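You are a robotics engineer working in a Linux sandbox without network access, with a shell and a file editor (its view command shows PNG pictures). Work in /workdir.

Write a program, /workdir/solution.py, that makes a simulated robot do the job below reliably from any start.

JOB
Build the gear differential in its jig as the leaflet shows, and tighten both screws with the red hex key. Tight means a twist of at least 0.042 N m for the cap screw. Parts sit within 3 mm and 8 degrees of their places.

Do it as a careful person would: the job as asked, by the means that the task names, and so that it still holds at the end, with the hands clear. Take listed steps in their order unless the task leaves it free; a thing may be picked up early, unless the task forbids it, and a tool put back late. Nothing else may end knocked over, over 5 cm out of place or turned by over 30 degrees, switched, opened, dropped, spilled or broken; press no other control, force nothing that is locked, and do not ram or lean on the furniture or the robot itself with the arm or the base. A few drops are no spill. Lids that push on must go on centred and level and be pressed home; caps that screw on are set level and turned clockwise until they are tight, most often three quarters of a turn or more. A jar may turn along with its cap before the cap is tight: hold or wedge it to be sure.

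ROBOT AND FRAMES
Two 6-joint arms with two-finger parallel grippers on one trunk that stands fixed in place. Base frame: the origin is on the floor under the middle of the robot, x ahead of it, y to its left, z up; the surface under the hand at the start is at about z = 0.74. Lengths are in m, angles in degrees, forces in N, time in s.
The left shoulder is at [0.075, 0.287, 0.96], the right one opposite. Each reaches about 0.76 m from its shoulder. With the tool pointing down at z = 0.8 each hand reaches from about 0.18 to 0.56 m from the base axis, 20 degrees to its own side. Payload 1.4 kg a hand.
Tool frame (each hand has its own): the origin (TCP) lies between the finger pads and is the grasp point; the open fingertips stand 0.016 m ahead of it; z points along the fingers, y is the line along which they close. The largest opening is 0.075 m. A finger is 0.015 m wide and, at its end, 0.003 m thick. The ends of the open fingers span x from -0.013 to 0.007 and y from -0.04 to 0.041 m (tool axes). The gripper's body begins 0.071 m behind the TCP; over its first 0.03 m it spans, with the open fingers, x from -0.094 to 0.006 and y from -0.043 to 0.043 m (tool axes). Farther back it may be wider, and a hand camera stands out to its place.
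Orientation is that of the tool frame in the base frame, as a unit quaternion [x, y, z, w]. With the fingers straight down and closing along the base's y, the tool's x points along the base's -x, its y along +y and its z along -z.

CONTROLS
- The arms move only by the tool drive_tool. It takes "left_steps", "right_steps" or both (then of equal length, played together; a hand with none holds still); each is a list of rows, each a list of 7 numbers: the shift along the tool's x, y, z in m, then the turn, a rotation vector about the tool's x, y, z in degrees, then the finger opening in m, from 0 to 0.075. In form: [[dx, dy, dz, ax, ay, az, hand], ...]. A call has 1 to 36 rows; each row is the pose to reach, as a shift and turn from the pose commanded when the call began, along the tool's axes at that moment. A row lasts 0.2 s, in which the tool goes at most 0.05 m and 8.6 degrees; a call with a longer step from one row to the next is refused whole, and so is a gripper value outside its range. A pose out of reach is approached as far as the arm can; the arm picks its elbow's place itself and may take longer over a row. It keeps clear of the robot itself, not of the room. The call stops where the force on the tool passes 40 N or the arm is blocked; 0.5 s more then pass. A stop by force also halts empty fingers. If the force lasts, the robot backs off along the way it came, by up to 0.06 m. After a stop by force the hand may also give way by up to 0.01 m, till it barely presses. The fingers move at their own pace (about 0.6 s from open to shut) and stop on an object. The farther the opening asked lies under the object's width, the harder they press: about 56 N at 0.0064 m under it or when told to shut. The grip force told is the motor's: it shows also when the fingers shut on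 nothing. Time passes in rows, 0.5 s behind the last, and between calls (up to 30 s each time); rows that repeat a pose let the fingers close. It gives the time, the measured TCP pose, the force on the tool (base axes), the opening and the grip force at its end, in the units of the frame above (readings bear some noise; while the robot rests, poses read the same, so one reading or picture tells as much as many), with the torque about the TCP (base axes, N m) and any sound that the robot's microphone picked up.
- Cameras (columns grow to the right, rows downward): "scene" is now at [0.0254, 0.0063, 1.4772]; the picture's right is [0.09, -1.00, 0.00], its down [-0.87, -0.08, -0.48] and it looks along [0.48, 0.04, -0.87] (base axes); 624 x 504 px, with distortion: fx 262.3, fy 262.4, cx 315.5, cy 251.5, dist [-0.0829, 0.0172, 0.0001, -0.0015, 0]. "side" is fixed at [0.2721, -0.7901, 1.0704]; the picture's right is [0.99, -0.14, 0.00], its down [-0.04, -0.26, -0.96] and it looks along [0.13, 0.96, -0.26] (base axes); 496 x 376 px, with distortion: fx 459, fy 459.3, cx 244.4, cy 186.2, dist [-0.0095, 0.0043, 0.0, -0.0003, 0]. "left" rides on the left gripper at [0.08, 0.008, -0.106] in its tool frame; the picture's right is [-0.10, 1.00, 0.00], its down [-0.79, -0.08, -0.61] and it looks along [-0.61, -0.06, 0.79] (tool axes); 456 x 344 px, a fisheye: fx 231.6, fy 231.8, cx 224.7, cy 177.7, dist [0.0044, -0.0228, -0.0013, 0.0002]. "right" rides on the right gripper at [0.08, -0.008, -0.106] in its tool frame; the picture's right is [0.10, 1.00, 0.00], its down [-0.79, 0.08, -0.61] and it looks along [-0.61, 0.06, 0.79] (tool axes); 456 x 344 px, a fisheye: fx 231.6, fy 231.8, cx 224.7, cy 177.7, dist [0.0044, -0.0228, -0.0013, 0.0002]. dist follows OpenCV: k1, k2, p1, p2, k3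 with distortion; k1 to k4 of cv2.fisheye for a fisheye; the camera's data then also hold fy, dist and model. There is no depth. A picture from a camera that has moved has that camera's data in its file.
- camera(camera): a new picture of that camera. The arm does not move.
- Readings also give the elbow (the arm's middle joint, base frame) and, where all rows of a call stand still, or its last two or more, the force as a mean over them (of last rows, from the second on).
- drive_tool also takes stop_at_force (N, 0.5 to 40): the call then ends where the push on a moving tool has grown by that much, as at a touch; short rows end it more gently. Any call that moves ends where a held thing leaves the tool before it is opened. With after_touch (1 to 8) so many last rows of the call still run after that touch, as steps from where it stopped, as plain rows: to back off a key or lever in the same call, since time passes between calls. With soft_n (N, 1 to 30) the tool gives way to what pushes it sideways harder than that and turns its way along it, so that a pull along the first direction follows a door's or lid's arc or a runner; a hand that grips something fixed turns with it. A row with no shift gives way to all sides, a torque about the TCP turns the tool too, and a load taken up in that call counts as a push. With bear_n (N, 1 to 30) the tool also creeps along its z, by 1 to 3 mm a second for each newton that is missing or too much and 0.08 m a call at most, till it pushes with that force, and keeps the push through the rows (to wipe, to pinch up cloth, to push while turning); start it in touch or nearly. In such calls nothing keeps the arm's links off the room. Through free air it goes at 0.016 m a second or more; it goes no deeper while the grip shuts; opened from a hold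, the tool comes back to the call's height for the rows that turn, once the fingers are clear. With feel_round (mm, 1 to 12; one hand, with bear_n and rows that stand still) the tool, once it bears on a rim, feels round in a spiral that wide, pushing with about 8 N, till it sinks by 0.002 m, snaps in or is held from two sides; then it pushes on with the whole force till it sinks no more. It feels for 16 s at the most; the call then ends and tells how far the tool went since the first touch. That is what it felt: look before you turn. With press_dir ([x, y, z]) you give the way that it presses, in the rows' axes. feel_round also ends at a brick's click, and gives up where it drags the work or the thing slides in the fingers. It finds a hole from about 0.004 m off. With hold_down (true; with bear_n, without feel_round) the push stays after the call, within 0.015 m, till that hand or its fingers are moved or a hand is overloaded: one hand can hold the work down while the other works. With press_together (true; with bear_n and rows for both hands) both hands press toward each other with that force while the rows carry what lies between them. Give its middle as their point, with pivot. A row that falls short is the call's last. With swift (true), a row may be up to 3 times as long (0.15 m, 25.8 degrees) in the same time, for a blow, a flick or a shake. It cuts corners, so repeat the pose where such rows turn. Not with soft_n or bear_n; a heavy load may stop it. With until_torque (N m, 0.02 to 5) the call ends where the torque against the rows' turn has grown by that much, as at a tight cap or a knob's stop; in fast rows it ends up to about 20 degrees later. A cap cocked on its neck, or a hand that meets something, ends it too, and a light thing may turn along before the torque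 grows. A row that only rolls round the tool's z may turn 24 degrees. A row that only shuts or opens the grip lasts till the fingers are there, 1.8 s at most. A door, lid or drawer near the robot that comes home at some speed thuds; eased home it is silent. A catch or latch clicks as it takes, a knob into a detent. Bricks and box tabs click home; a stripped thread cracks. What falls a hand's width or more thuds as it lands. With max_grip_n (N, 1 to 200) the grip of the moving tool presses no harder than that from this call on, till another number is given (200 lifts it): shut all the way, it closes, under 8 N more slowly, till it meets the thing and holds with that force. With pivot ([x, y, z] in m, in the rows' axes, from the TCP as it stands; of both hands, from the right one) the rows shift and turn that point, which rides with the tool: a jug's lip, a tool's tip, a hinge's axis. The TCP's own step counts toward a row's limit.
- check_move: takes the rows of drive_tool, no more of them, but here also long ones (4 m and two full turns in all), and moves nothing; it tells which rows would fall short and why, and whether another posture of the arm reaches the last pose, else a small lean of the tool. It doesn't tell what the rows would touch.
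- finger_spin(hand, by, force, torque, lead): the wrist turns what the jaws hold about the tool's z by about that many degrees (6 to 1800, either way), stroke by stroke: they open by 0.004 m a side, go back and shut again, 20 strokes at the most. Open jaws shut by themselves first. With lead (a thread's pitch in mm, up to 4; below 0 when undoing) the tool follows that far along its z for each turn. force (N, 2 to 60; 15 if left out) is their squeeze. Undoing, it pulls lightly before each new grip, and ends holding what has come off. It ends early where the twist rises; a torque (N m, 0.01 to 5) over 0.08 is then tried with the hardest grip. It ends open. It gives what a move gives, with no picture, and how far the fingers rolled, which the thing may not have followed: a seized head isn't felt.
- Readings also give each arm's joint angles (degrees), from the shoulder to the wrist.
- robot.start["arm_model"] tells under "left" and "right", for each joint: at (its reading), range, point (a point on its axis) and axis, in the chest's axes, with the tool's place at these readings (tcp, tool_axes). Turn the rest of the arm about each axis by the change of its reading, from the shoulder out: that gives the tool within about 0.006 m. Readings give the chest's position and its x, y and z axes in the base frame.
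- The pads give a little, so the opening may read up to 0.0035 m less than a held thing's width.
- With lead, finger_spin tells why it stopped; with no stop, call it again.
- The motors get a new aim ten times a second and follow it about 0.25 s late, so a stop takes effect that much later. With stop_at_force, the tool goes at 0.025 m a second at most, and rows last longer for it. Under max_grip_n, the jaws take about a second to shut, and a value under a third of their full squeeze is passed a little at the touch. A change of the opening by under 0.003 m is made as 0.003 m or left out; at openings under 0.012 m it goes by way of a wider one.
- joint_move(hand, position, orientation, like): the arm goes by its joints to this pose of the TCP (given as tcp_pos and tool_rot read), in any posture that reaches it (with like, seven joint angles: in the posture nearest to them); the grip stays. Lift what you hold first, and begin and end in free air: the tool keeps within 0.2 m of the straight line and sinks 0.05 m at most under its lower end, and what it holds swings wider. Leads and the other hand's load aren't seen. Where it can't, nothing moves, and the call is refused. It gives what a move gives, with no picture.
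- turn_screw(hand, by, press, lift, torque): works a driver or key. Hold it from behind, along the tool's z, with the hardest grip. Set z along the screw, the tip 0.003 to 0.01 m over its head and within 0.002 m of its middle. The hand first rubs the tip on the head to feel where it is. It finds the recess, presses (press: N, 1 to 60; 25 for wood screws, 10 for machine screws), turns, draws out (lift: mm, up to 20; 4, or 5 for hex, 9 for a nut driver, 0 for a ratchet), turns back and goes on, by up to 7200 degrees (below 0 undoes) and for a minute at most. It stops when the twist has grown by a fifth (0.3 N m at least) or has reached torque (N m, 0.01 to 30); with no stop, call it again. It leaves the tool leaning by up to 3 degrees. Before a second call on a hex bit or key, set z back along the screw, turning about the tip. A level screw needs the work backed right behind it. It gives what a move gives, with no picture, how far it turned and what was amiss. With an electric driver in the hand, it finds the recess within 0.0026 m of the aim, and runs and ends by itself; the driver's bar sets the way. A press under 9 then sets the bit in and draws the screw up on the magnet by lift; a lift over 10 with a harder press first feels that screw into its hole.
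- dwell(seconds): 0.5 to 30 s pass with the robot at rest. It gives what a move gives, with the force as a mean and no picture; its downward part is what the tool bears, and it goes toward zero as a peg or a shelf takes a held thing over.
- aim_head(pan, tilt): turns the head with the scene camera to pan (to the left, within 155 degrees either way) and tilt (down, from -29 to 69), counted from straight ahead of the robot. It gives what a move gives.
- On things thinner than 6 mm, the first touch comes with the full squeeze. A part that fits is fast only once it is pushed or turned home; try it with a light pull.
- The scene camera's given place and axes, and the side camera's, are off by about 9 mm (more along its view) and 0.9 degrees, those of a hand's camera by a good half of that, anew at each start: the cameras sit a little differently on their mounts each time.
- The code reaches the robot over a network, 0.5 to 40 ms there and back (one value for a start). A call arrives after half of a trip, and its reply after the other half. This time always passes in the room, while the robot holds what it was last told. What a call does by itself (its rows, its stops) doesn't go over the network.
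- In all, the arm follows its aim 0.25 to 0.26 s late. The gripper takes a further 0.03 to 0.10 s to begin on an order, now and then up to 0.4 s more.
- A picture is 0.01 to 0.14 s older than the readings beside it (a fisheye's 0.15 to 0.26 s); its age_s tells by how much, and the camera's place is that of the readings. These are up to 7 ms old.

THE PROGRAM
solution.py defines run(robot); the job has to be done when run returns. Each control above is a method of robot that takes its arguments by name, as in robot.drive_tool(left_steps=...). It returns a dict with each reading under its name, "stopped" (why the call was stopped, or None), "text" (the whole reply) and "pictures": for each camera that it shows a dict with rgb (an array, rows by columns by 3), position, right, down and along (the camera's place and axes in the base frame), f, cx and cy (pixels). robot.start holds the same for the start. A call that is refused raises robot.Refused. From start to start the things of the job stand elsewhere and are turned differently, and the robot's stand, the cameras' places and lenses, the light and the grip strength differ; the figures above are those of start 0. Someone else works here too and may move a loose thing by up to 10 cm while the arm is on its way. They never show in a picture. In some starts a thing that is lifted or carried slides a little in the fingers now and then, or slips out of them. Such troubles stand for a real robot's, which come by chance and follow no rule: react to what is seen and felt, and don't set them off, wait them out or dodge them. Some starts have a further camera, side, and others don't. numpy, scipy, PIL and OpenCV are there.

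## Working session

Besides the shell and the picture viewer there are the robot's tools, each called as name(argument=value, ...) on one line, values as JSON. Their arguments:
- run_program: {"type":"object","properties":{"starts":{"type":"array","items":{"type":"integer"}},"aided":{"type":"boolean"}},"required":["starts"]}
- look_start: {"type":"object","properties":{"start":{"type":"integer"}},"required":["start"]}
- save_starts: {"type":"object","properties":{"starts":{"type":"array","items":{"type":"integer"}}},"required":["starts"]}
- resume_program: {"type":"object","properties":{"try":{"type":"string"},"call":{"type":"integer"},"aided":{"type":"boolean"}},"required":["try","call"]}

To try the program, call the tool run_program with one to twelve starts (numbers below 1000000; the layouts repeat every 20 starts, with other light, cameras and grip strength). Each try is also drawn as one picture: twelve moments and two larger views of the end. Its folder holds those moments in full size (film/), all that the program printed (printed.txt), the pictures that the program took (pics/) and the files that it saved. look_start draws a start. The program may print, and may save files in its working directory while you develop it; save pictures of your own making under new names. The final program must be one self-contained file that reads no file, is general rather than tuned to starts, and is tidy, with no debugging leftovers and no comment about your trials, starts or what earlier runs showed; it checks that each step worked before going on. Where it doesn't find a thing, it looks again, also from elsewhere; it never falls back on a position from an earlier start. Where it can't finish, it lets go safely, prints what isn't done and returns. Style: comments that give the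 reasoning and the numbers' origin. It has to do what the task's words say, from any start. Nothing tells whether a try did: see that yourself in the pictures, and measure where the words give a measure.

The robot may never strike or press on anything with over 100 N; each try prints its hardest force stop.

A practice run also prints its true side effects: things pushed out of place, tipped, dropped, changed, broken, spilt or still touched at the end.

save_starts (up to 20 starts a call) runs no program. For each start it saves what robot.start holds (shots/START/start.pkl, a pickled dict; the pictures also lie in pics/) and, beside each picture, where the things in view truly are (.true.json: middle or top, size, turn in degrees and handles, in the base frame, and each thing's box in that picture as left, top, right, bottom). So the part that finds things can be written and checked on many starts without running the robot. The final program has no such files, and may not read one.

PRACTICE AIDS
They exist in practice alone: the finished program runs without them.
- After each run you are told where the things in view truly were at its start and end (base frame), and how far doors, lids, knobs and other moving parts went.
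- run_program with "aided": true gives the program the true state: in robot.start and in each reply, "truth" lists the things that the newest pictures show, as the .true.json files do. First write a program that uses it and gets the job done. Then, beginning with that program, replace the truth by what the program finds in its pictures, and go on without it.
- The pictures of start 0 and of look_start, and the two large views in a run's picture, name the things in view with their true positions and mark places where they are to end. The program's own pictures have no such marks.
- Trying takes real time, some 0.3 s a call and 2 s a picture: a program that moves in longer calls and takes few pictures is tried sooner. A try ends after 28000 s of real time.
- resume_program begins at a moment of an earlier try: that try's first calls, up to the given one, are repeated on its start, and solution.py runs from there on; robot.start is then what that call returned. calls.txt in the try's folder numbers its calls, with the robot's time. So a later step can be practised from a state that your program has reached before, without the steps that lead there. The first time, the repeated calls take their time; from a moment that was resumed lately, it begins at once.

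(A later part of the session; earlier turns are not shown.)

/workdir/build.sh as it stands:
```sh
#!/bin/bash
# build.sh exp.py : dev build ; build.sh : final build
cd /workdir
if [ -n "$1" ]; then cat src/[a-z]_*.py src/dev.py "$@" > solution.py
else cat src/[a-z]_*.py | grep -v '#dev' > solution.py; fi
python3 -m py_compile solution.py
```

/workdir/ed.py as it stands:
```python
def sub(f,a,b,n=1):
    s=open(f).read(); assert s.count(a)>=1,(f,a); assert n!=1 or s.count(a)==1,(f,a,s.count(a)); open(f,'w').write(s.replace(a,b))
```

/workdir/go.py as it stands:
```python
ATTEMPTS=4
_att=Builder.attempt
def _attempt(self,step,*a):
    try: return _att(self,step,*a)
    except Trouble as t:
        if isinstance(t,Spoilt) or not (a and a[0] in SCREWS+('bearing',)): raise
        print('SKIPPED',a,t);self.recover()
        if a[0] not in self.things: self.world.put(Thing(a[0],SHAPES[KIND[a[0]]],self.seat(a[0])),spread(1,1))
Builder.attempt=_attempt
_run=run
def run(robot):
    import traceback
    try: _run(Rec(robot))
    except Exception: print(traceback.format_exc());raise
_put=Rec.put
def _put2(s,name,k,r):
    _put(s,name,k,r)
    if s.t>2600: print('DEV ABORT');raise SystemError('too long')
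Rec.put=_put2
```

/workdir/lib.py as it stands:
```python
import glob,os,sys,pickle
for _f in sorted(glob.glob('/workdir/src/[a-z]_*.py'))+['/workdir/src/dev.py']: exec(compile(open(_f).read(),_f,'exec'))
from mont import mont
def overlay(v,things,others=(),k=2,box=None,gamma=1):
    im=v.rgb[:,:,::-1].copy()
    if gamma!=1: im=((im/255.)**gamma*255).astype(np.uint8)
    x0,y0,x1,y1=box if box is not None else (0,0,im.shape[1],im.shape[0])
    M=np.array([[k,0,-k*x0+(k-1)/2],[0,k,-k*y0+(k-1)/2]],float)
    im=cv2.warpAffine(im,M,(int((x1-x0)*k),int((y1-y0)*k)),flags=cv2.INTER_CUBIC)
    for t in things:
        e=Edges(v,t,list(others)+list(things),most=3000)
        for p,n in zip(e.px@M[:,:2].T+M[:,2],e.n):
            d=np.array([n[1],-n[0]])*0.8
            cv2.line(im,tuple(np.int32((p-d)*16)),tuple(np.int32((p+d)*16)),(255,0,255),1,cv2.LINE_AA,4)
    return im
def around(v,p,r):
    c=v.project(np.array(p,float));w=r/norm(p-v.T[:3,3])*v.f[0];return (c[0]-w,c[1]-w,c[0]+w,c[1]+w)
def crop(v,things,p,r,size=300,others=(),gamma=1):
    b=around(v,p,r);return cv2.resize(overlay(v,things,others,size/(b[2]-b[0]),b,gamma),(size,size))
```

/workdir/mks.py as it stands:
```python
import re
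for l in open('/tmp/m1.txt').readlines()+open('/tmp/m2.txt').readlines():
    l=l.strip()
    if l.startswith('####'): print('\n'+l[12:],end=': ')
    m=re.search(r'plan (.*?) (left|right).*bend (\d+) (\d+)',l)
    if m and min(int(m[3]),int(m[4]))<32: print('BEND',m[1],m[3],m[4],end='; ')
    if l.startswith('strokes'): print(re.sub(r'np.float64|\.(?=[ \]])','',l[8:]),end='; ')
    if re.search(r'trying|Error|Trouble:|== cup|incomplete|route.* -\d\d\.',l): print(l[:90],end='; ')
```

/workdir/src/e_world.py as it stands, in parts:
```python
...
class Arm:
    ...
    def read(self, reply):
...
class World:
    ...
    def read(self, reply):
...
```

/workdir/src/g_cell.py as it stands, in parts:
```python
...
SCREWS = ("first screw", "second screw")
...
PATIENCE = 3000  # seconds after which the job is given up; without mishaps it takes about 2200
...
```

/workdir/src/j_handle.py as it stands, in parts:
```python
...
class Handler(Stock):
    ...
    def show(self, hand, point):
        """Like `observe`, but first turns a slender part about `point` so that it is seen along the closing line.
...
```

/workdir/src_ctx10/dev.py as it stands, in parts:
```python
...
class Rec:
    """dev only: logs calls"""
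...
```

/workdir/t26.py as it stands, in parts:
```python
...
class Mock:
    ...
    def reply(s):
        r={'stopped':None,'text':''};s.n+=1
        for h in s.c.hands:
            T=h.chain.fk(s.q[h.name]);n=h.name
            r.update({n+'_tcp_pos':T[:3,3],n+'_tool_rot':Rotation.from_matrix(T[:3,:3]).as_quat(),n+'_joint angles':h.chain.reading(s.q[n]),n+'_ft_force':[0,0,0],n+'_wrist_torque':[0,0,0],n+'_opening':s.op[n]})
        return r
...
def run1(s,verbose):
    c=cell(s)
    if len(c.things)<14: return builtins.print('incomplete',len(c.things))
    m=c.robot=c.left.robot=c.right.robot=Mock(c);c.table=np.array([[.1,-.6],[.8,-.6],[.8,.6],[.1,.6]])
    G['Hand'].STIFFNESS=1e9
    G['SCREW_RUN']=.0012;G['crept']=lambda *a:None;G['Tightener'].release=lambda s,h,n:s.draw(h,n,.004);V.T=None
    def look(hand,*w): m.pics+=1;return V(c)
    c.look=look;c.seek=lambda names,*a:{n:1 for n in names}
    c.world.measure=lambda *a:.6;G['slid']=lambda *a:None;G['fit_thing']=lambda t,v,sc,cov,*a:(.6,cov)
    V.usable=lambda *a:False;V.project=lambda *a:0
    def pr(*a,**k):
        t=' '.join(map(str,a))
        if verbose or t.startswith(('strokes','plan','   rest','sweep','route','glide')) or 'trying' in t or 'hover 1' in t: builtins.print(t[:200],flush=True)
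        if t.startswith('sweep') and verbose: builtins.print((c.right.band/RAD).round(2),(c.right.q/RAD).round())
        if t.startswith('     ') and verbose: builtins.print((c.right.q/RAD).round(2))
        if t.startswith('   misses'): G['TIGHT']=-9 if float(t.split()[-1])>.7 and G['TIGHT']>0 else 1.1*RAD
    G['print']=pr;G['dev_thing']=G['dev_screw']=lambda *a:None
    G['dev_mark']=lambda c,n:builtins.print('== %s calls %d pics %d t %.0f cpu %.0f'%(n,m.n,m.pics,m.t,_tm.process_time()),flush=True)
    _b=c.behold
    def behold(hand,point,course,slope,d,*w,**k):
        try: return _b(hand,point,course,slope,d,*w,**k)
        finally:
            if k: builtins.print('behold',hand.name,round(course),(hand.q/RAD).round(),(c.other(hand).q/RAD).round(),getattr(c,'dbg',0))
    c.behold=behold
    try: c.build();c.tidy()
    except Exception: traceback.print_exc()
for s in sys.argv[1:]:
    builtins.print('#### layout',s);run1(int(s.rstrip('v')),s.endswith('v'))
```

```bash
cd /workdir; sed -i "s/r={'stopped':None,'text':''};s.n+=1/r={'stopped':None,'text':'','t':s.t};s.n+=1/" t26.py
python3 - <<'EOF'
from ed import sub
sub('t26.py',"    c.behold=behold\n","""    c.behold=behold
    _e=c.enter
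    def enter(hand,name,*a):
        hand.unsure|=name in SCREWS+('key',);return _e(hand,name,*a)
    c.enter=enter
""")
sub('t26.py',"('strokes','plan',","('strokes','plan','   show',")
EOF
(timeout 500 python3 t27.py 1 short slide:first_screw slide:key > /tmp/m27.txt 2>&1 &  timeout 500 python3 t26.py 0 4 6 9 14 16 > /tmp/m1.txt 2>&1; wait); echo > /tmp/m2.txt; python3 mks.py; grep "show\|####" /tmp/m1.txt | tr '\n' ' '; echo; grep -v "settle\|pose\|spot\|^    " /tmp/m27.txt | tail -50 | cut -c1-170
```

```text
0: [180 180 180 180 180 180] [(3.7), (4.5)] False; == cup calls 390 pics 199 t 870 cpu 35; 
4: [120 120 120 120  60 120] [(11.8), (9.1)] True; == cup calls 411 pics 216 t 936 cpu 79; 
6: [120 120 120 120 120 120] [(9.0), (9.6)] False; == cup calls 456 pics 238 t 1042 cpu 124; 
9: [120 120 120 120 120 120] [(8.3), (8.8)] False; == cup calls 426 pics 214 t 953 cpu 159; 
14: [120 120 120 120  60 120] [(7.5), (8.3)] False; == cup calls 405 pics 203 t 903 cpu 188; 
16: [120 120 120 120 120 120] [(6.1), (6.8)] False; == cup calls 421 pics 203 t 898 cpu 221; #### layout 0    show -85 [20, 14] 20    show 80 [20, 4] 20    show -70 [20, 8] 20 #### layout 4    show -55 [20, 5] 20    show -70 [2, 5] 2    show -55 [20, 4] 20 #### layout 6    show 40 [20, 10] 20    show 70 [20, 11] 20    show 59 [20, 3] 20 #### layout 9    show 40 [20, 10] 20    show 70 [20, 9] 20    show 62 [20, 3] 20 #### layout 14    show 85 [4, 20] 20    show 70 [20, 12] 20    show -72 [20, 6] 20 #### layout 16    show -70 [20, 14] 20    show 70 [20, 13] 20    show -70 [20, 7] 20 
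MOCK seated ring as ring [-0.1 -0.1 -1.2  0.  -0.   0.5]
   inspect 0: 0.98 [-0.  -0.   0.  -0.   0.  -0.1] off [-0.1 -0.   0.1]
THING ring placed [-0.   0.  -0.  -0.   0.  -0.2]
== ring calls 106 pics 55 t 220 cpu 98
THING first screw found 1.27 [ -0.1  -0.   -0.6  -0.1   0.2 130. ]
plan first screw right 0.83 [  1.  16. 137.  25.   0.  60.] [ 53.  54.  56.  68.  -0. -38.] 0.023 bend 123 42 lean 0 [ 0.  0. 13.] to [355.  42. 806.] tilt 0
gripped 0.0056 [-0.  -0.1 -0.1  0.3 -0.1  0.3]
in hand 0.0056 [ 0.   0.5 -0.1  0.9 -0.3  0.3]
   hover 0 [ 0.7  0.4 12.5 -0.1  0.2  2.4]
 touch [-0.2 -0.7  8.  -0.5  0.6  2.4]
 down [-0.9  0.6  2.2  0.   0.1  0.1] [0 0 0]
   home [-0.   0.  -1.   0.   0.1 -0. ] [0 0 0]
   stirred [-0.   0.  -1.   0.   0.1 -0. ] [0 0 0]
MOCK seated second screw as first screw [ -0.   -0.4  -0.6  -1.3   0.8 -69.9]
   inspect 0: 0.87 [-0.  -0.2  0.1  0.  -0.  -0. ] off [ 0.2 -0.3  0.2]
THING first screw placed [  0.3  -0.1  -0.    0.   -0.  130. ]
== first screw calls 130 pics 69 t 283 cpu 110
THING key found 1.32 [ -0.1  -0.   -0.2   0.2   0.  180. ]
strokes [180. 180. 180. 180. 180. 180.] [np.float64(3.8), np.float64(4.5)] False
plan key right 3.77 [ 15.  23. 109.  44. -10. -81.] [ 15.  22. 108.  46. -10. -81.] 0.029 bend 95 94 lean 10 [ 0.  0. -4.] to [ 398. -229.  758.] tilt 0
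gripped 0.012199999999999999 [ 0.3  0.  -0.5  0.1  0.2  0. ]
in hand 0.012199999999999999 [-0.1 -0.  -0.5  0.   0.1 -0. ]
MOCK slide key
   crept 1.98 [1.3 2.  5.9] 704
   observed [-6.7 -7.1 -1.4 -4.5  4.  -0.3] at point [-4.5 -4.8 -1.5]
   observed [-0.1  0.   0.   0.   0.   0.1] at point [-0.1  0.   0. ]
sweep first screw right [496. 316.]
 feel  500  502 top -1.2 shift [0.  1.8 0. ] hover [0.9 1.1 4.5] read [-0.3  1.4 -1.8] off [-0.3  1.4 -1.9] drift [0. 0. 0.]
   misses 1 run 0.00
 feel  500  501 top -3.1 shift [0. 0. 0.] hover [0.5 0.5 2.3] read [-0.4 -0.4 -1.8] off [-0.3 -0.5 -1.8] drift [0. 0. 0.]
   creep [-0.02  0.02  0.  ]
   misses 0 run 0.30
 feel  498  499 top -3.1 shift [-0.2 -0.2  0. ] hover [0.5 0.4 2.1] read [-0.5 -0.8 -1.8] off [-0.6 -0.8 -1.8] drift [0. 0. 0.]
   creep [-0.04  0.03 -0.  ]
   misses 0 run 0.60
 feel  496  497 top -3.2 shift [-0.5 -0.5  0. ] hover [0.4 0.5 2.3] read [-1.  -0.9 -1.8] off [-1.  -0.9 -1.8] drift [0. 0. 0.]
   creep [ 0.03 -0.03 -0.  ]
   misses 0 run 0.89
 feel  496  497 top -3.3 shift [-0.8 -0.8  0. ] hover [0.5 0.4 2.3] read [-1.1 -1.3 -1.8] off [-1.1 -1.2 -1.7] drift [0. 0. 0.]
   creep [-0.02  0.01  0.  ]
   misses 0 run 0.96
   inspect 0: 0.96 [-0.2  0.2 -0.4  0.   0.   0.2] off [-0.2  0.2 -0.4]
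== first screw tight calls 198 pics 96 t 427 cpu 127
   hover 0 [ 1.4  0.1 38.4  0.  -0.2  1.7]
 touch [-0.9 -0.3 34.  -0.1  0.5  1.7]
 down [-0.4  0.  27.9  0.   0.1 -0. ] [0 0 0]
   home [-0.1  0.1  9.   0.   0.1 -0. ] [0 0 0]
   inspect 0: 0.98 [ 0.1 -0.  -0.3 -0.1  0.  -0. ] off [-0.1  0.2 -0.8]
THING key placed [  -0.3   -0.2    0.6   -0.    -0.  -180. ]
== key back calls 209 pics 101 t 454 cpu 130
```

```bash
cd /workdir; python3 - <<'EOF'
s=open('go.py').read()
s=s.replace("ATTEMPTS=4\n","")
s=s[:s.index("_put=Rec.put")]
open('go.py','w').write(s)
EOF
cat go.py; ./build.sh go.py; df -h /workdir | tail -1
```

```text
_att=Builder.attempt
def _attempt(self,step,*a):
    try: return _att(self,step,*a)
    except Trouble as t:
        if isinstance(t,Spoilt) or not (a and a[0] in SCREWS+('bearing',)): raise
        print('SKIPPED',a,t);self.recover()
        if a[0] not in self.things: self.world.put(Thing(a[0],SHAPES[KIND[a[0]]],self.seat(a[0])),spread(1,1))
Builder.attempt=_attempt
_run=run
def run(robot):
    import traceback
    try: _run(Rec(robot))
    except Exception: print(traceback.format_exc());raise
/dev/vda        252G   17G   65G  21% /
```

run_program(starts=[140,141,143,144,146,147,148,149,152,154,155,159], aided=true)

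```text
start 140: the program ran to its end; ended at 2354 s after 1466 calls; force stops 0; side effects: none; picture: runs/039_start140/film.png
truly, at the start (base frame, m): differential case middle [0.248, 0.132, 0.762], turned 120.0 degrees; sun gear middle [0.38, 0.352, 0.759], turned 91.0 degrees; planet cross middle [0.464, 0.134, 0.751], turned -44.0 degrees; sun gear middle [0.418, 0.265, 0.767], turned -86.0 degrees; gasket middle [0.289, -0.126, 0.758], turned -90.0 degrees; ring gear middle [0.464, -0.109, 0.75], turned -40.0 degrees; hub bearing middle [0.276, -0.196, 0.76], turned -90.0 degrees; drive cup middle [0.322, 0.218, 0.759], turned -171.0 degrees; cap screw middle [0.391, -0.162, 0.757], turned 123.0 degrees; cap screw middle [0.303, -0.295, 0.749], turned -140.0 degrees; red hex key middle [0.389, -0.218, 0.795], turned -90.0 degrees; differential jig middle [0.355, 0.02, 0.761], turned -90.0 degrees; gear board middle [0.366, 0.206, 0.759], turned -86.0 degrees; flange board middle [0.334, -0.171, 0.762], turned -90.0 degrees; differential leaflet middle [0.668, -0.021, 0.873], turned -77.0 degrees
truly, at the end (base frame, m): differential case middle [0.355, 0.02, 0.791], turned 90.0 degrees; sun gear middle [0.355, 0.019, 0.777], turned 52.0 degrees; planet cross middle [0.355, 0.02, 0.8], turned 45.0 degrees; sun gear middle [0.355, 0.02, 0.823], turned -126.0 degrees; gasket middle [0.354, 0.02, 0.808], turned -90.0 degrees; ring gear middle [0.354, 0.02, 0.819], turned -90.0 degrees; hub bearing middle [0.354, 0.02, 0.821], turned -85.0 degrees; drive cup middle [0.355, 0.02, 0.84], turned 165.0 degrees; cap screw middle [0.355, -0.003, 0.81], turned -49.0 degrees; cap screw middle [0.355, 0.042, 0.81], turned -60.0 degrees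; red hex key middle [0.39, -0.218, 0.795], turned -88.0 degrees; gear board middle [0.366, 0.206, 0.759], turned -86.0 degrees; flange board middle [0.334, -0.171, 0.762], turned -90.0 degrees

start 141: the program ran to its end; ended at 2438 s after 1516 calls; force stops 0; side effects: none; picture: runs/039_start141/film.png
truly, at the start (base frame, m): differential case middle [0.245, 0.128, 0.762], turned 81.0 degrees; sun gear middle [0.364, 0.384, 0.759], turned 28.0 degrees; planet cross middle [0.46, 0.142, 0.748], turned 54.0 degrees; sun gear middle [0.41, 0.285, 0.767], turned -90.0 degrees; gasket middle [0.29, -0.144, 0.758], turned -85.0 degrees; ring gear middle [0.461, -0.132, 0.75], turned 102.0 degrees; hub bearing middle [0.283, -0.215, 0.76], turned -85.0 degrees; drive cup middle [0.27, 0.192, 0.759], turned 57.0 degrees; cap screw middle [0.293, -0.259, 0.757], turned -130.0 degrees; red hex key middle [0.397, -0.229, 0.795], turned -85.0 degrees; flange board middle [0.339, -0.186, 0.762], turned -85.0 degrees; differential jig middle [0.355, 0.02, 0.761], turned -90.0 degrees; gear board middle [0.355, 0.23, 0.759], turned -90.0 degrees; differential leaflet middle [0.681, 0.074, 0.873], turned -104.0 degrees
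truly, at the end (base frame, m): differential case middle [0.355, 0.02, 0.791], turned 90.0 degrees; sun gear middle [0.355, 0.02, 0.777], turned -18.0 degrees; planet cross middle [0.355, 0.02, 0.8], turned -45.0 degrees; sun gear middle [0.355, 0.02, 0.823], turned -135.0 degrees; gasket middle [0.355, 0.02, 0.808], turned -90.0 degrees; ring gear middle [0.355, 0.02, 0.819], turned 90.0 degrees; hub bearing middle [0.355, 0.02, 0.821], turned -83.0 degrees; drive cup middle [0.356, 0.02, 0.84], turned 121.0 degrees; cap screw middle [0.355, -0.002, 0.81], turned -124.0 degrees; cap screw middle [0.355, 0.042, 0.81], turned -49.0 degrees; red hex key middle [0.397, -0.229, 0.795], turned -85.0 degrees; gear board middle [0.355, 0.23, 0.759], turned -90.0 degrees; flange board middle [0.339, -0.186, 0.762], turned -85.0 degrees; towel tray middle [0.275, -0.795, 0.755], turned -90.0 degrees

start 143: the program ran to its end; ended at 1915 s after 1143 calls; force stops 0; side effects: none; picture: runs/039_start143/film.png
truly, at the start (base frame, m): differential case middle [0.3, 0.126, 0.77], turned -84.0 degrees; sun gear middle [0.355, 0.226, 0.767], turned 13.0 degrees; planet cross middle [0.421, 0.083, 0.755], turned 15.0 degrees; sun gear middle [0.416, 0.23, 0.767], turned -78.0 degrees; gasket middle [0.321, -0.171, 0.758], turned -95.0 degrees; ring gear middle [0.461, -0.141, 0.756], turned 44.0 degrees; hub bearing middle [0.302, -0.24, 0.76], turned -95.0 degrees; drive cup middle [0.373, 0.162, 0.759], turned 102.0 degrees; cap screw middle [0.421, -0.343, 0.749], turned 178.0 degrees; cap screw middle [0.285, -0.352, 0.749], turned 102.0 degrees; red hex key middle [0.413, -0.272, 0.795], turned -95.0 degrees; differential jig middle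 [0.355, -0.03, 0.761], turned -90.0 degrees; gear board middle [0.374, 0.165, 0.759], turned -78.0 degrees; flange board middle [0.362, -0.22, 0.762], turned -95.0 degrees; differential leaflet middle [0.681, -0.066, 0.873], turned -91.0 degrees
truly, at the end (base frame, m): differential case middle [0.355, -0.03, 0.791], turned -91.0 degrees; sun gear middle [0.355, -0.03, 0.777], turned 9.0 degrees; planet cross middle [0.355, -0.03, 0.8], turned 45.0 degrees; sun gear middle [0.355, -0.03, 0.823], turned -90.0 degrees; gasket middle [0.355, -0.03, 0.808], turned -90.0 degrees; ring gear middle [0.355, -0.03, 0.819], turned 90.0 degrees; hub bearing middle [0.355, -0.03, 0.821], turned -51.0 degrees; drive cup middle [0.355, -0.03, 0.84], turned 2.0 degrees; cap screw middle [0.355, -0.008, 0.81], turned -115.0 degrees; cap screw middle [0.355, -0.052, 0.81], turned -21.0 degrees; red hex key middle [0.414, -0.272, 0.795], turned -93.0 degrees; flange board middle [0.362, -0.22, 0.762], turned -95.0 degrees; gear board middle [0.374, 0.165, 0.759], turned -78.0 degrees

start 144: the program ran to its end; ended at 3063 s after 1999 calls; force stops 0; side effects: none; picture: runs/039_start144/film.png
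truly, at the start (base frame, m): differential case middle [0.435, 0.044, 0.766], turned 11.0 degrees; sun gear middle [0.466, 0.32, 0.759], turned -108.0 degrees; planet cross middle [0.546, 0.165, 0.755], turned -80.0 degrees; sun gear middle [0.548, 0.23, 0.767], turned -90.0 degrees; gasket middle [0.444, -0.2, 0.758], turned -89.0 degrees; ring gear middle [0.565, -0.153, 0.758], turned -15.0 degrees; hub bearing middle [0.432, -0.27, 0.76], turned -89.0 degrees; drive cup middle [0.386, 0.223, 0.748], turned 90.0 degrees; cap screw middle [0.45, -0.157, 0.757], turned 169.0 degrees; cap screw middle [0.514, -0.363, 0.749], turned -110.0 degrees; red hex key middle [0.545, -0.292, 0.795], turned -89.0 degrees; flange board middle [0.49, -0.244, 0.762], turned -89.0 degrees; gear board middle [0.493, 0.175, 0.759], turned -90.0 degrees; differential jig middle [0.505, -0.03, 0.761], turned -90.0 degrees
truly, at the end (base frame, m): differential case middle [0.505, -0.03, 0.791], turned 89.0 degrees; sun gear middle [0.505, -0.03, 0.777], turned -131.0 degrees; planet cross middle [0.505, -0.03, 0.8], turned -136.0 degrees; sun gear middle [0.505, -0.03, 0.823], turned -121.0 degrees; gasket middle [0.505, -0.03, 0.808], turned 89.0 degrees; ring gear middle [0.505, -0.03, 0.819], turned -1.0 degrees; hub bearing middle [0.432, -0.27, 0.76], turned -89.0 degrees; drive cup middle [0.386, 0.223, 0.748], turned 90.0 degrees; cap screw middle [0.506, -0.008, 0.81], turned 99.0 degrees; cap screw middle [0.504, -0.052, 0.811], turned -62.0 degrees; red hex key middle [0.545, -0.291, 0.795], turned -102.0 degrees; flange board middle [0.49, -0.244, 0.762], turned -89.0 degrees; gear board middle [0.493, 0.175, 0.759], turned -90.0 degrees

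start 146: the program ran to its end; ended at 3030 s after 1919 calls; force stops 0; side effects: dif key is still touched; picture: runs/039_start146/film.png
truly, at the start (base frame, m): differential case middle [0.421, 0.207, 0.766], turned -177.0 degrees; sun gear middle [0.435, 0.484, 0.759], turned -30.0 degrees; planet cross middle [0.414, 0.356, 0.755], turned 26.0 degrees; sun gear middle [0.499, 0.377, 0.767], turned -92.0 degrees; gasket middle [0.416, -0.052, 0.758], turned -93.0 degrees; ring gear middle [0.555, -0.064, 0.758], turned -60.0 degrees; hub bearing middle [0.399, -0.122, 0.76], turned -93.0 degrees; drive cup middle [0.518, 0.431, 0.748], turned -5.0 degrees; cap screw middle [0.417, -0.171, 0.757], turned 25.0 degrees; red hex key middle [0.511, -0.151, 0.795], turned -93.0 degrees; gear board middle [0.442, 0.324, 0.759], turned -92.0 degrees; flange board middle [0.458, -0.1, 0.762], turned -93.0 degrees; differential jig middle [0.455, 0.12, 0.761], turned -90.0 degrees; differential leaflet middle [0.755, 0.108, 0.873], turned -102.0 degrees
truly, at the end (base frame, m): differential case middle [0.455, 0.12, 0.791], turned 89.0 degrees; sun gear middle [0.455, 0.121, 0.777], turned -65.0 degrees; planet cross middle [0.455, 0.121, 0.8], turned 44.0 degrees; sun gear middle [0.455, 0.121, 0.823], turned -123.0 degrees; gasket middle [0.455, 0.121, 0.808], turned -91.0 degrees; ring gear middle [0.455, 0.121, 0.819], turned -1.0 degrees; hub bearing middle [0.399, -0.122, 0.76], turned -93.0 degrees; drive cup middle [0.518, 0.431, 0.748], turned -5.0 degrees; cap screw middle [0.455, 0.143, 0.815], turned 59.0 degrees; red hex key middle [0.208, 0.424, 0.972], turned 0.0 degrees; gear board middle [0.442, 0.324, 0.759], turned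 -92.0 degrees; towel tray middle [0.375, -0.695, 0.755], turned -90.0 degrees; differential jig middle [0.455, 0.12, 0.761], turned -90.0 degrees

start 147: the program ran to its end; ended at 2012 s after 1193 calls; force stops 0; side effects: none; picture: runs/039_start147/film.png
truly, at the start (base frame, m): differential case middle [0.239, 0.197, 0.764], turned -162.0 degrees; sun gear middle [0.373, 0.369, 0.759], turned -118.0 degrees; planet cross middle [0.395, 0.163, 0.757], turned -175.0 degrees; sun gear middle [0.41, 0.285, 0.767], turned -90.0 degrees; gasket middle [0.333, -0.148, 0.758], turned -90.0 degrees; ring gear middle [0.459, -0.157, 0.758], turned 7.0 degrees; hub bearing middle [0.32, -0.218, 0.76], turned -90.0 degrees; drive cup middle [0.319, 0.217, 0.759], turned 0.0 degrees; cap screw middle [0.246, -0.165, 0.749], turned -29.0 degrees; differential jig middle [0.355, 0.02, 0.761], turned -90.0 degrees; gear board middle [0.355, 0.23, 0.759], turned -90.0 degrees; red hex key middle [0.433, -0.241, 0.795], turned -90.0 degrees; flange board middle [0.378, -0.193, 0.762], turned -90.0 degrees; differential leaflet middle [0.657, 0.118, 0.873], turned -100.0 degrees
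truly, at the end (base frame, m): differential case middle [0.355, 0.02, 0.791], turned -91.0 degrees; sun gear middle [0.355, 0.019, 0.777], turned -167.0 degrees; planet cross middle [0.355, 0.02, 0.8], turned -136.0 degrees; sun gear middle [0.355, 0.02, 0.823], turned -134.0 degrees; gasket middle [0.355, 0.02, 0.808], turned -91.0 degrees; ring gear middle [0.355, 0.02, 0.819], turned 89.0 degrees; hub bearing middle [0.355, 0.019, 0.821], turned -31.0 degrees; drive cup middle [0.355, 0.019, 0.84], turned 13.0 degrees; cap screw middle [0.356, 0.042, 0.81], turned -49.0 degrees; cap screw middle [0.355, -0.003, 0.81], turned 174.0 degrees; red hex key middle [0.433, -0.241, 0.795], turned -90.0 degrees; gear board middle [0.355, 0.23, 0.759], turned -90.0 degrees; flange board middle [0.378, -0.193, 0.762], turned -90.0 degrees; towel tray middle [0.275, -0.795, 0.755], turned -90.0 degrees

start 148: the program ran to its end; ended at 3057 s after 2138 calls; force stops 0; side effects: none; picture: runs/039_start148/film.png
truly, at the start (base frame, m): differential case middle [0.35, 0.344, 0.762], turned 87.0 degrees; sun gear middle [0.443, 0.417, 0.767], turned -155.0 degrees; planet cross middle [0.521, 0.314, 0.755], turned -98.0 degrees; sun gear middle [0.51, 0.385, 0.767], turned -90.0 degrees; gasket middle [0.398, -0.047, 0.758], turned -93.0 degrees; ring gear middle [0.562, -0.003, 0.75], turned 168.0 degrees; hub bearing middle [0.382, -0.116, 0.76], turned -93.0 degrees; drive cup middle [0.474, 0.227, 0.751], turned 0.0 degrees; cap screw middle [0.375, -0.002, 0.757], turned 57.0 degrees; cap screw middle [0.385, -0.153, 0.757], turned -159.0 degrees; red hex key middle [0.494, -0.144, 0.795], turned -93.0 degrees; towel tray middle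 [0.375, -0.695, 0.755], turned -90.0 degrees; gear board middle [0.455, 0.33, 0.759], turned -90.0 degrees; flange board middle [0.441, -0.094, 0.762], turned -93.0 degrees
truly, at the end (base frame, m): differential case middle [0.455, 0.12, 0.791], turned 91.0 degrees; sun gear middle [0.455, 0.121, 0.777], turned -165.0 degrees; planet cross middle [0.455, 0.121, 0.8], turned 136.0 degrees; sun gear middle [0.455, 0.121, 0.823], turned -32.0 degrees; gasket middle [0.455, 0.121, 0.808], turned -179.0 degrees; ring gear middle [0.455, 0.121, 0.819], turned -179.0 degrees; hub bearing middle [0.382, -0.117, 0.76], turned -92.0 degrees; drive cup middle [0.474, 0.227, 0.751], turned 0.0 degrees; cap screw middle [0.455, 0.098, 0.815], turned 11.0 degrees; cap screw middle [0.454, 0.143, 0.814], turned -43.0 degrees; gear board middle [0.455, 0.33, 0.759], turned -90.0 degrees; towel tray middle [0.375, -0.695, 0.755], turned -90.0 degrees; red hex key middle [0.493, -0.144, 0.795], turned -94.0 degrees; differential jig middle [0.455, 0.12, 0.761], turned -90.0 degrees

start 149: the program ran to its end; ended at 3076 s after 2155 calls; force stops 0; side effects: none; picture: runs/039_start149/film.png
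truly, at the start (base frame, m): differential case middle [0.451, 0.243, 0.77], turned 177.0 degrees; sun gear middle [0.429, 0.458, 0.759], turned 26.0 degrees; planet cross middle [0.547, 0.288, 0.751], turned 134.0 degrees; sun gear middle [0.516, 0.363, 0.767], turned -98.0 degrees; gasket middle [0.409, -0.063, 0.758], turned -82.0 degrees; ring gear middle [0.553, -0.008, 0.756], turned 63.0 degrees; hub bearing middle [0.406, -0.134, 0.76], turned -82.0 degrees; drive cup middle [0.501, 0.433, 0.751], turned 112.0 degrees; towel tray middle [0.375, -0.695, 0.755], turned -90.0 degrees; gear board middle [0.453, 0.317, 0.759], turned -98.0 degrees; red hex key middle [0.521, -0.141, 0.795], turned -82.0 degrees
truly, at the end (base frame, m): differential case middle [0.455, 0.12, 0.791], turned 91.0 degrees; sun gear middle [0.455, 0.12, 0.777], turned 12.0 degrees; planet cross middle [0.456, 0.12, 0.8], turned -134.0 degrees; sun gear middle [0.456, 0.12, 0.823], turned -127.0 degrees; gasket middle [0.455, 0.12, 0.808], turned -90.0 degrees; ring gear middle [0.455, 0.12, 0.819], turned 90.0 degrees; hub bearing middle [0.406, -0.134, 0.76], turned -82.0 degrees; drive cup middle [0.501, 0.433, 0.751], turned 112.0 degrees; gear board middle [0.453, 0.317, 0.759], turned -98.0 degrees; towel tray middle [0.375, -0.695, 0.755], turned -90.0 degrees; red hex key middle [0.521, -0.141, 0.795], turned -68.0 degrees; differential jig middle [0.455, 0.12, 0.761], turned -90.0 degrees; flange board middle [0.46, -0.101, 0.762], turned -82.0 degrees

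start 152: the program ran to its end; ended at 2331 s after 1431 calls; force stops 1, the hardest at 40 N; side effects: none; picture: runs/039_start152/film.png
truly, at the start (base frame, m): differential case middle [0.339, 0.074, 0.77], turned 24.0 degrees; sun gear middle [0.395, 0.23, 0.75], turned -179.0 degrees; planet cross middle [0.504, 0.029, 0.751], turned 135.0 degrees; sun gear middle [0.473, 0.173, 0.767], turned -93.0 degrees; gasket middle [0.36, -0.245, 0.758], turned -90.0 degrees; ring gear middle [0.307, -0.395, 0.755], turned -133.0 degrees; hub bearing middle [0.347, -0.315, 0.76], turned -90.0 degrees; drive cup middle [0.46, 0.239, 0.751], turned -111.0 degrees; cap screw middle [0.51, -0.317, 0.749], turned -53.0 degrees; cap screw middle [0.392, -0.408, 0.749], turned -157.0 degrees; red hex key middle [0.46, -0.338, 0.795], turned -90.0 degrees; flange board middle [0.405, -0.29, 0.762], turned -90.0 degrees; gear board middle [0.415, 0.12, 0.759], turned -93.0 degrees; differential jig middle [0.405, -0.08, 0.761], turned -90.0 degrees
truly, at the end (base frame, m): differential case middle [0.405, -0.08, 0.791], turned 89.0 degrees; sun gear middle [0.405, -0.08, 0.777], turned 56.0 degrees; planet cross middle [0.405, -0.08, 0.8], turned 44.0 degrees; sun gear middle [0.405, -0.08, 0.823], turned -121.0 degrees; gasket middle [0.405, -0.08, 0.808], turned -91.0 degrees; ring gear middle [0.405, -0.08, 0.819], turned -91.0 degrees; hub bearing middle [0.405, -0.079, 0.821], turned -31.0 degrees; drive cup middle [0.405, -0.079, 0.84], turned 89.0 degrees; cap screw middle [0.404, -0.102, 0.81], turned -176.0 degrees; cap screw middle [0.405, -0.058, 0.81], turned 178.0 degrees; red hex key middle [0.46, -0.338, 0.795], turned -89.0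 degrees; flange board middle [0.405, -0.29, 0.762], turned -90.0 degrees; gear board middle [0.415, 0.12, 0.759], turned -93.0 degrees; differential jig middle [0.405, -0.08, 0.761], turned -90.0 degrees

start 154: the program ran to its end; ended at 2704 s after 1733 calls; force stops 0; side effects: none; picture: runs/039_start154/film.png
truly, at the start (base frame, m): differential case middle [0.33, 0.214, 0.77], turned 95.0 degrees; sun gear middle [0.335, 0.364, 0.767], turned -15.0 degrees; planet cross middle [0.499, 0.188, 0.751], turned 165.0 degrees; sun gear middle [0.46, 0.335, 0.767], turned -90.0 degrees; gasket middle [0.364, -0.101, 0.758], turned -88.0 degrees; ring gear middle [0.474, -0.068, 0.758], turned 90.0 degrees; hub bearing middle [0.353, -0.172, 0.76], turned -88.0 degrees; drive cup middle [0.473, 0.378, 0.751], turned -173.0 degrees; cap screw middle [0.435, -0.201, 0.757], turned -135.0 degrees; gear board middle [0.405, 0.28, 0.759], turned -90.0 degrees; differential jig middle [0.405, 0.07, 0.761], turned -90.0 degrees; towel tray middle [0.325, -0.745, 0.755], turned -90.0 degrees; red hex key middle [0.467, -0.191, 0.795], turned -88.0 degrees; differential leaflet middle [0.729, 0.067, 0.873], turned -86.0 degrees; flange board middle [0.41, -0.145, 0.762], turned -88.0 degrees
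truly, at the end (base frame, m): differential case middle [0.405, 0.07, 0.791], turned 89.0 degrees; sun gear middle [0.405, 0.07, 0.777], turned -125.0 degrees; planet cross middle [0.405, 0.07, 0.8], turned 134.0 degrees; sun gear middle [0.404, 0.07, 0.823], turned -136.0 degrees; gasket middle [0.405, 0.07, 0.808], turned -2.0 degrees; ring gear middle [0.404, 0.07, 0.819], turned -91.0 degrees; hub bearing middle [0.404, 0.07, 0.821], turned 91.0 degrees; drive cup middle [0.404, 0.07, 0.84], turned 14.0 degrees; cap screw middle [0.405, 0.092, 0.81], turned 145.0 degrees; cap screw middle [0.404, 0.048, 0.81], turned -64.0 degrees; gear board middle [0.405, 0.28, 0.759], turned -90.0 degrees; red hex key middle [0.466, -0.191, 0.795], turned 25.0 degrees; flange board middle [0.41, -0.145, 0.762], turned -88.0 degrees; towel tray middle [0.325, -0.745, 0.755], turned -90.0 degrees; differential jig middle [0.405, 0.07, 0.761], turned -90.0 degrees

start 155: the program ran to its end; ended at 3044 s after 1811 calls; force stops 0; side effects: none; picture: runs/039_start155/film.png
truly, at the start (base frame, m): differential case middle [0.214, 0.202, 0.766], turned -94.0 degrees; sun gear middle [0.325, 0.289, 0.749], turned 14.0 degrees; planet cross middle [0.425, 0.082, 0.751], turned 116.0 degrees; sun gear middle [0.41, 0.235, 0.767], turned -90.0 degrees; gasket middle [0.321, -0.192, 0.758], turned -90.0 degrees; ring gear middle [0.431, -0.164, 0.758], turned 40.0 degrees; hub bearing middle [0.308, -0.262, 0.76], turned -90.0 degrees; drive cup middle [0.386, 0.195, 0.759], turned 178.0 degrees; cap screw middle [0.257, -0.196, 0.749], turned -100.0 degrees; red hex key middle [0.421, -0.285, 0.795], turned -90.0 degrees; flange board middle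 [0.366, -0.237, 0.762], turned -90.0 degrees; gear board middle [0.355, 0.18, 0.759], turned -90.0 degrees; differential jig middle [0.355, -0.03, 0.761], turned -90.0 degrees; differential leaflet middle [0.669, 0.016, 0.873], turned -97.0 degrees
truly, at the end (base frame, m): differential case middle [0.355, -0.03, 0.791], turned 90.0 degrees; sun gear middle [0.355, -0.031, 0.777], turned -95.0 degrees; planet cross middle [0.355, -0.03, 0.8], turned 45.0 degrees; sun gear middle [0.355, -0.031, 0.823], turned -120.0 degrees; gasket middle [0.355, -0.03, 0.808], turned -89.0 degrees; ring gear middle [0.355, -0.03, 0.819], turned 91.0 degrees; hub bearing middle [0.308, -0.262, 0.76], turned -90.0 degrees; drive cup middle [0.386, 0.195, 0.759], turned 178.0 degrees; cap screw middle [0.355, -0.008, 0.81], turned -151.0 degrees; red hex key middle [0.421, -0.285, 0.795], turned -88.0 degrees; flange board middle [0.366, -0.237, 0.762], turned -90.0 degrees; gear board middle [0.355, 0.18, 0.759], turned -90.0 degrees

start 159: the program ran to its end; ended at 3024 s after 1763 calls; force stops 0; side effects: none; picture: runs/039_start159/film.png
truly, at the start (base frame, m): differential case middle [0.259, 0.27, 0.77], turned -31.0 degrees; sun gear middle [0.36, 0.36, 0.767], turned 87.0 degrees; planet cross middle [0.391, 0.24, 0.755], turned 105.0 degrees; sun gear middle [0.407, 0.316, 0.767], turned -102.0 degrees; gasket middle [0.281, -0.082, 0.758], turned -91.0 degrees; ring gear middle [0.373, -0.047, 0.758], turned -97.0 degrees; hub bearing middle [0.267, -0.152, 0.76], turned -91.0 degrees; drive cup middle [0.304, 0.166, 0.748], turned -17.0 degrees; cap screw middle [0.456, -0.145, 0.749], turned 72.0 degrees; cap screw middle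 [0.354, -0.289, 0.749], turned 167.0 degrees; red hex key middle [0.38, -0.176, 0.795], turned -91.0 degrees; flange board middle [0.326, -0.128, 0.762], turned -91.0 degrees; differential jig middle [0.355, 0.07, 0.761], turned -90.0 degrees; gear board middle [0.341, 0.274, 0.759], turned -102.0 degrees; differential leaflet middle [0.667, 0.061, 0.873], turned -77.0 degrees
truly, at the end (base frame, m): differential case middle [0.355, 0.07, 0.791], turned -90.0 degrees; sun gear middle [0.355, 0.07, 0.777], turned 46.0 degrees; planet cross middle [0.355, 0.071, 0.8], turned 45.0 degrees; sun gear middle [0.355, 0.071, 0.823], turned -150.0 degrees; gasket middle [0.355, 0.07, 0.808], turned -90.0 degrees; ring gear middle [0.355, 0.071, 0.819], turned 0.0 degrees; hub bearing middle [0.355, 0.07, 0.821], turned -16.0 degrees; drive cup middle [0.241, 0.043, 0.748], turned -156.0 degrees; cap screw middle [0.355, 0.093, 0.81], turned 87.0 degrees; cap screw middle [0.355, 0.048, 0.81], turned 54.0 degrees; gear board middle [0.341, 0.274, 0.759], turned -102.0 degrees; red hex key middle [0.38, -0.177, 0.795], turned -91.0 degrees; flange board middle [0.326, -0.128, 0.762], turned -91.0 degrees; towel tray middle [0.275, -0.745, 0.755], turned -90.0 degrees; differential jig middle [0.355, 0.07, 0.761], turned -90.0 degrees
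```

```bash
cd /workdir; for s in 140 141 143 144 146 147 148 149 152 154 155 159; do echo "== $s $(grep CHECKPOINT runs/039_start$s/out.txt | sed -E 's/=== CHECKPOINT (.*) call [0-9]+ t ([0-9]+).*/\1:\2/' | tr '\n' ',' | sed 's/first screw/s1/g;s/second screw/s2/g')"; grep "trying again\|Stopped\|SKIPPED\|STUCK\|^strokes\|plan key\|Traceback\|BAD" runs/039_start$s/out.txt | sed 's/np.float64//g' | cut -c1-150; done
```

```text
== 140 stock:62,case:175,lower sun:236,cross:374,upper sun:433,gasket:513,ring:595,s1:670,s2:782,s1 tight:1602,s2 tight:2163,key back:2195,bearing:2280,cup:2346,
strokes [180. 180. 180. 180. 180. 180.] [(3.8), (4.5)] False
plan key right 3.75 [ 17.  22. 113.  41. -10. -77.] [ 17.  21. 111.  44. -10. -77.] 0.029 bend 99 97 lean 10 [ 0.  0. -4.] to [ 398. -229.  758.] tilt
the key, as it sat in the fingers, had no room to turn the first screw; trying again
strokes [180. 180. 180. 180. 180. 180.] [(3.9), (4.6)] False
plan key right 3.87 [ 12.  23. 112.  46.  10.  96.] [ 12.  21. 111.  49.  10.  98.] 0.029 bend 98 98 lean 10 [ 0.  0. -4.] to [ 398. -229.  758.] tilt
== 141 stock:60,case:158,lower sun:236,cross:377,upper sun:436,gasket:515,ring:589,s1:671,s2:1139,s1 tight:1833,s2 tight:2237,key back:2269,bearing:2348,cup:2431,
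stopped in row 6 (left hand): the held thing left the tool; the commanded pose is now the measured one; trying again
the second screw does not go in; trying again
strokes [180. 180. 180. 180. 180. 180.] [(3.8), (4.5)] False
plan key right 3.79 [ 13.  24. 110.  44. -13. -80.] [ 13.  23. 109.  47. -13. -80.] 0.029 bend 97 95 lean 10 [ 0.  0. -4.] to [ 397. -222.  758.] tilt
the key, as it sat in the fingers, had no room to turn the first screw; trying again
strokes [180. 180. 180. 180. 180. 180.] [(3.8), (4.6)] False
plan key right 3.81 [  8.  24. 111.  47.   8.  96.] [  8.  23. 109.  49.   8.  95.] 0.029 bend 97 95 lean 10 [ 0.  0. -4.] to [ 397. -222.  758.] tilt
== 143 stock:60,case:172,lower sun:240,cross:446,upper sun:524,gasket:602,ring:684,s1:754,s2:840,s1 tight:1309,s2 tight:1704,key back:1734,bearing:1797,cup:1907,
stopped in row 7 (right hand): the held thing left the tool; the commanded pose is now the measured one; trying again
the grip on the cross failed; trying again
strokes [180. 180. 180. 180. 180. 180.] [(3.8), (4.5)] False
plan key right 3.76 [  7.  28. 104.  49. -10. -79.] [  7.  28. 103.  51. -10. -79.] 0.029 bend 90 89 lean 10 [ 0.  0. -4.] to [ 420. -271.  758.] tilt
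== 144 stock:63,case:246,lower sun:333,cross:415,upper sun:487,gasket:572,ring:739,s1:824,s2:916,s1 tight:1928,
strokes [120. 120. 120. 120.  60. 120.] [(10.0)] True
plan key right 9.99 [-10.  56.  63.  60. -52. -85.] [-10.  56.  61.  63. -52. -85.] 0.045 bend 49 47 lean 50 [ 0.  0. -4.] to [ 536. -293.  758.] tilt
Stopped, as it takes too long. Not done: second screw tight, key back, bearing, cup
== 146 stock:153,case:332,lower sun:390,cross:480,upper sun:550,gasket:636,ring:779,s1:893,s2:1178,
  THING second screw found 0.74 [422.7 170.3 749.5] tilt 0 yaw -0 | truth [ 122.3 -153.3   -0.5] tilt 0 yaw -79 BAD
  THING second screw found 0.74 [422.9 169.9 747.4] tilt 0 yaw -0 | truth [ 33.1 -27.9  67.6] tilt 0 yaw 58 BAD
no grip on the second screw; trying again
  THING second screw found 0.73 [422.7 169.7 747.6] tilt 0 yaw 0 | truth [ 33.3 -27.7  67.4] tilt 0 yaw 58 BAD
no grip on the second screw; trying again
  THING second screw found 0.73 [423.3 171.5 748.5] tilt 15 yaw -1 | truth [ 32.7 -29.5  66.5] tilt 0 yaw 58 BAD
no grip on the second screw; trying again
  THING second screw found 0.74 [423.  169.9 747.2] tilt 0 yaw 0 | truth [ 33.  -27.9  67.8] tilt 0 yaw 58 BAD
no grip on the second screw; trying again
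  THING second screw found 0.77 [422.9 169.7 747.5] tilt 0 yaw -0 | truth [ 33.1 -27.7  67.5] tilt 0 yaw 58 BAD
no grip on the second screw; trying again
  THING second screw found 0.68 [422.9 169.7 747.8] tilt 0 yaw -1 | truth [ 33.1 -27.7  67.2] tilt 0 yaw 58 BAD
SKIPPED ('second screw',) no grip on the second screw
strokes [120. 120. 120. 120. 120. 120.] [(9.7), (9.5)] True
plan key left 9.48 [-39.  61.  63.   2.  32.  23.] [-39.  60.  63.   3.  32.  23.] 0.045 bend 49 49 lean 60 [ 0. -0. -4.] to [ 520. -149.  758.] tilt 
the first screw does not get tight; trying again
the first screw does not get tight; trying again
the first screw does not get tight; trying again
Stopped, as it takes too long. Not done: first screw tight, second screw tight, key back, bearing, cup
== 147 stock:60,case:199,lower sun:283,cross:373,upper sun:445,gasket:523,ring:596,s1:722,s2:913,s1 tight:1395,s2 tight:1819,key back:1846,bearing:1905,cup:2005,
strokes [180. 180. 180. 180. 180. 180.] [(3.8), (4.5)] False
plan key right 3.78 [ 10.  31. 100.  48. -12. -79.] [ 10.  30.  98.  51. -13. -79.] 0.029 bend 86 85 lean 10 [ 0.  0. -4.] to [ 437. -245.  758.] tilt
== 148 stock:58,case:163,lower sun:221,cross:305,upper sun:366,gasket:733,ring:891,s1:990,s2:1082,
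the gasket does not go in; trying again
strokes [120. 120. 120. 120. 120. 120.] [(8.5), (8.9)] False
plan key left 8.51 [-37.  64.  56.  16.  46.  37.] [-37.  63.  55.  18.  46.  37.] 0.029 bend 42 41 lean 60 [ 0.  0. -4.] to [ 498. -136.  758.] tilt 
the first screw does not get tight; trying again
the first screw does not get tight; trying again
Stopped, as it takes too long. Not done: first screw tight, second screw tight, key back, bearing, cup
== 149 stock:58,case:157,lower sun:232,cross:361,upper sun:423,gasket:496,ring:627,s1:712,s2:800,s1 tight:1758,
strokes [120. 120. 120. 120. 120. 120.] [(8.8), (9.3)] False
plan key left 8.78 [-35.  67.  51.  14.  40.  32.] [-35.  67.  50.  17.  40.  31.] 0.029 bend 38 36 lean 60 [ 0.  0. -4.] to [ 515. -138.  758.] tilt 
the second screw does not get tight; trying again
the second screw does not get tight; trying again
Stopped, as it takes too long. Not done: second screw tight, key back, bearing, cup
== 152 stock:61,case:161,lower sun:231,cross:379,upper sun:447,gasket:518,ring:596,s1:1003,s2:1278,s1 tight:1710,s2 tight:2113,key back:2142,bearing:2215,cup:2322,
the first screw does not go in; trying again
stopped in row 3 (right hand): the force on the tool passed its limit at 40 N (the readings are from after the stop); the commanded pose is now the me
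strokes [180. 180. 180. 180. 180. 180.] [(3.8), (4.5)] False
plan key right 3.76 [-8. 38. 89. 55.  9. 83.] [-8. 37. 87. 58.  9. 83.] 0.029 bend 75 73 lean 10 [ 0.  0. -4.] to [ 464. -340.  758.] tilt 0
== 154 stock:58,case:167,lower sun:223,cross:292,upper sun:351,gasket:432,ring:567,s1:659,s2:742,s1 tight:1954,s2 tight:2490,key back:2527,bearing:2612,cup:2697,
strokes [120. 120. 120. 120. 120. 120.] [(6.9), (7.6)] False
plan key right 6.86 [ 13.  20. 128. -12.  -7.  -9.] [ 13.  18. 128. -10.  -7.  -9.] 0.029 bend 114 114 lean 45 [ 0.  0. -4.] to [ 456. -185.  758.] ti
== 155 stock:58,case:1417,lower sun:1488,cross:1568,upper sun:1633,gasket:1704,ring:1772,s1:1885,s2:1963,s1 tight:2388,
no grip on the case; trying again
no grip on the case; trying again
the case does not go in; trying again
  THING cross found 0.73 [425.3  81.7 750.5] tilt 32 yaw 21 | truth [-0.3  0.3  0.5] tilt 24 yaw 116 BAD
strokes [180. 180. 180. 180. 180. 180.] [(3.5), (4.2)] False
plan key right 3.47 [ -4.  26. 108.  44.   1.  86.] [ -4.  25. 106.  47.   1.  86.] 0.029 bend 94 93 lean 5 [ 0.  0. -4.] to [ 426. -285.  758.] tilt 
Stopped, as it takes too long. Not done: second screw tight, key back, bearing, cup
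== 159 stock:58,case:175,lower sun:237,cross:328,upper sun:392,gasket:466,ring:552,s1:667,s2:795,s1 tight:1317,s2 tight:1721,key back:1759,bearing:1835,
strokes [120. 180. 120. 180. 120. 180.] [(5.1), (5.8)] False
plan key right 5.07 [ 19.  19. 118.  33. -21. -74.] [ 19.  17. 116.  36. -21. -73.] 0.029 bend 104 102 lean 20 [ 0.  0. -4.] to [ 383. -178.  758.] ti
the left arm fell short; trying again
no grip on the cup; trying again
no grip on the cup; trying again
no grip on the cup; trying again
no grip on the cup; trying again
Stopped, as it takes too long. Not done: cup
```

```bash
cd /workdir; cat ks.py
```

```text
import sys,re
f='runs/%s/out.txt'%sys.argv[1];lo=int(sys.argv[2]) if len(sys.argv)>2 else 0;hi=int(sys.argv[3]) if len(sys.argv)>3 else 999
def num(s): return [float(x) for x in s.split()]
def j(s): return ','.join('%.1f'%x for x in num(s))
n=0;line='';rows=[];on=False;tail=''
def out():
    global line,rows
    if line and lo<=n<hi: print(line,' '.join('%.1f,%.1f,%.1f%s'%(*a[0],'' if a[2] else '!') for a in rows[-1:]),'lag %.1f'%max(a[1] for a in rows) if rows else '',tail)
    line='';rows=[]
for l in open(f):
    on|=l.startswith('plan key')
    if not on: continue
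    if l.startswith(('sweep','SKIP','Stopped','plan key','=== ','strokes','DEV','Trace')) or any(k in l for k in('trying again','observed','REFUSED','glide off','crept','STUCK')):
        out()
        if lo<=n<hi: print(re.sub(r' +',' ',l.strip())[:130])
    m=re.match(r' feel +(\S+) +(\S+) top (\S+) shift \[(.*?)\] hover \[(.*?)\] read \[(.*?)\] off \[(.*?)\] drift \[(.*?)\]',l)
    if m: out();n+=1;tail='';line='%d a%s/%s t%s s%s hv%s rd%s OFF %s |'%(n,m[1],m[2],m[3],j(m[4])[:-4],j(m[5]),j(m[6]),j(m[7]));continue
    if line:
        m=re.match(r'\s+(-?\d+) \[(.*?)\] lag (\S+) ex (\S+) (in)?',l)
        if m: rows.append((num(m[2]),float(m[3]),bool(m[5])))
        if l.startswith('    truth'): tail=' '.join('%s%d/%d/%d'%(a[0][0],round(a[1]*1000)-800,a[2],a[3]) for a in eval(l[10:]))
out()
```

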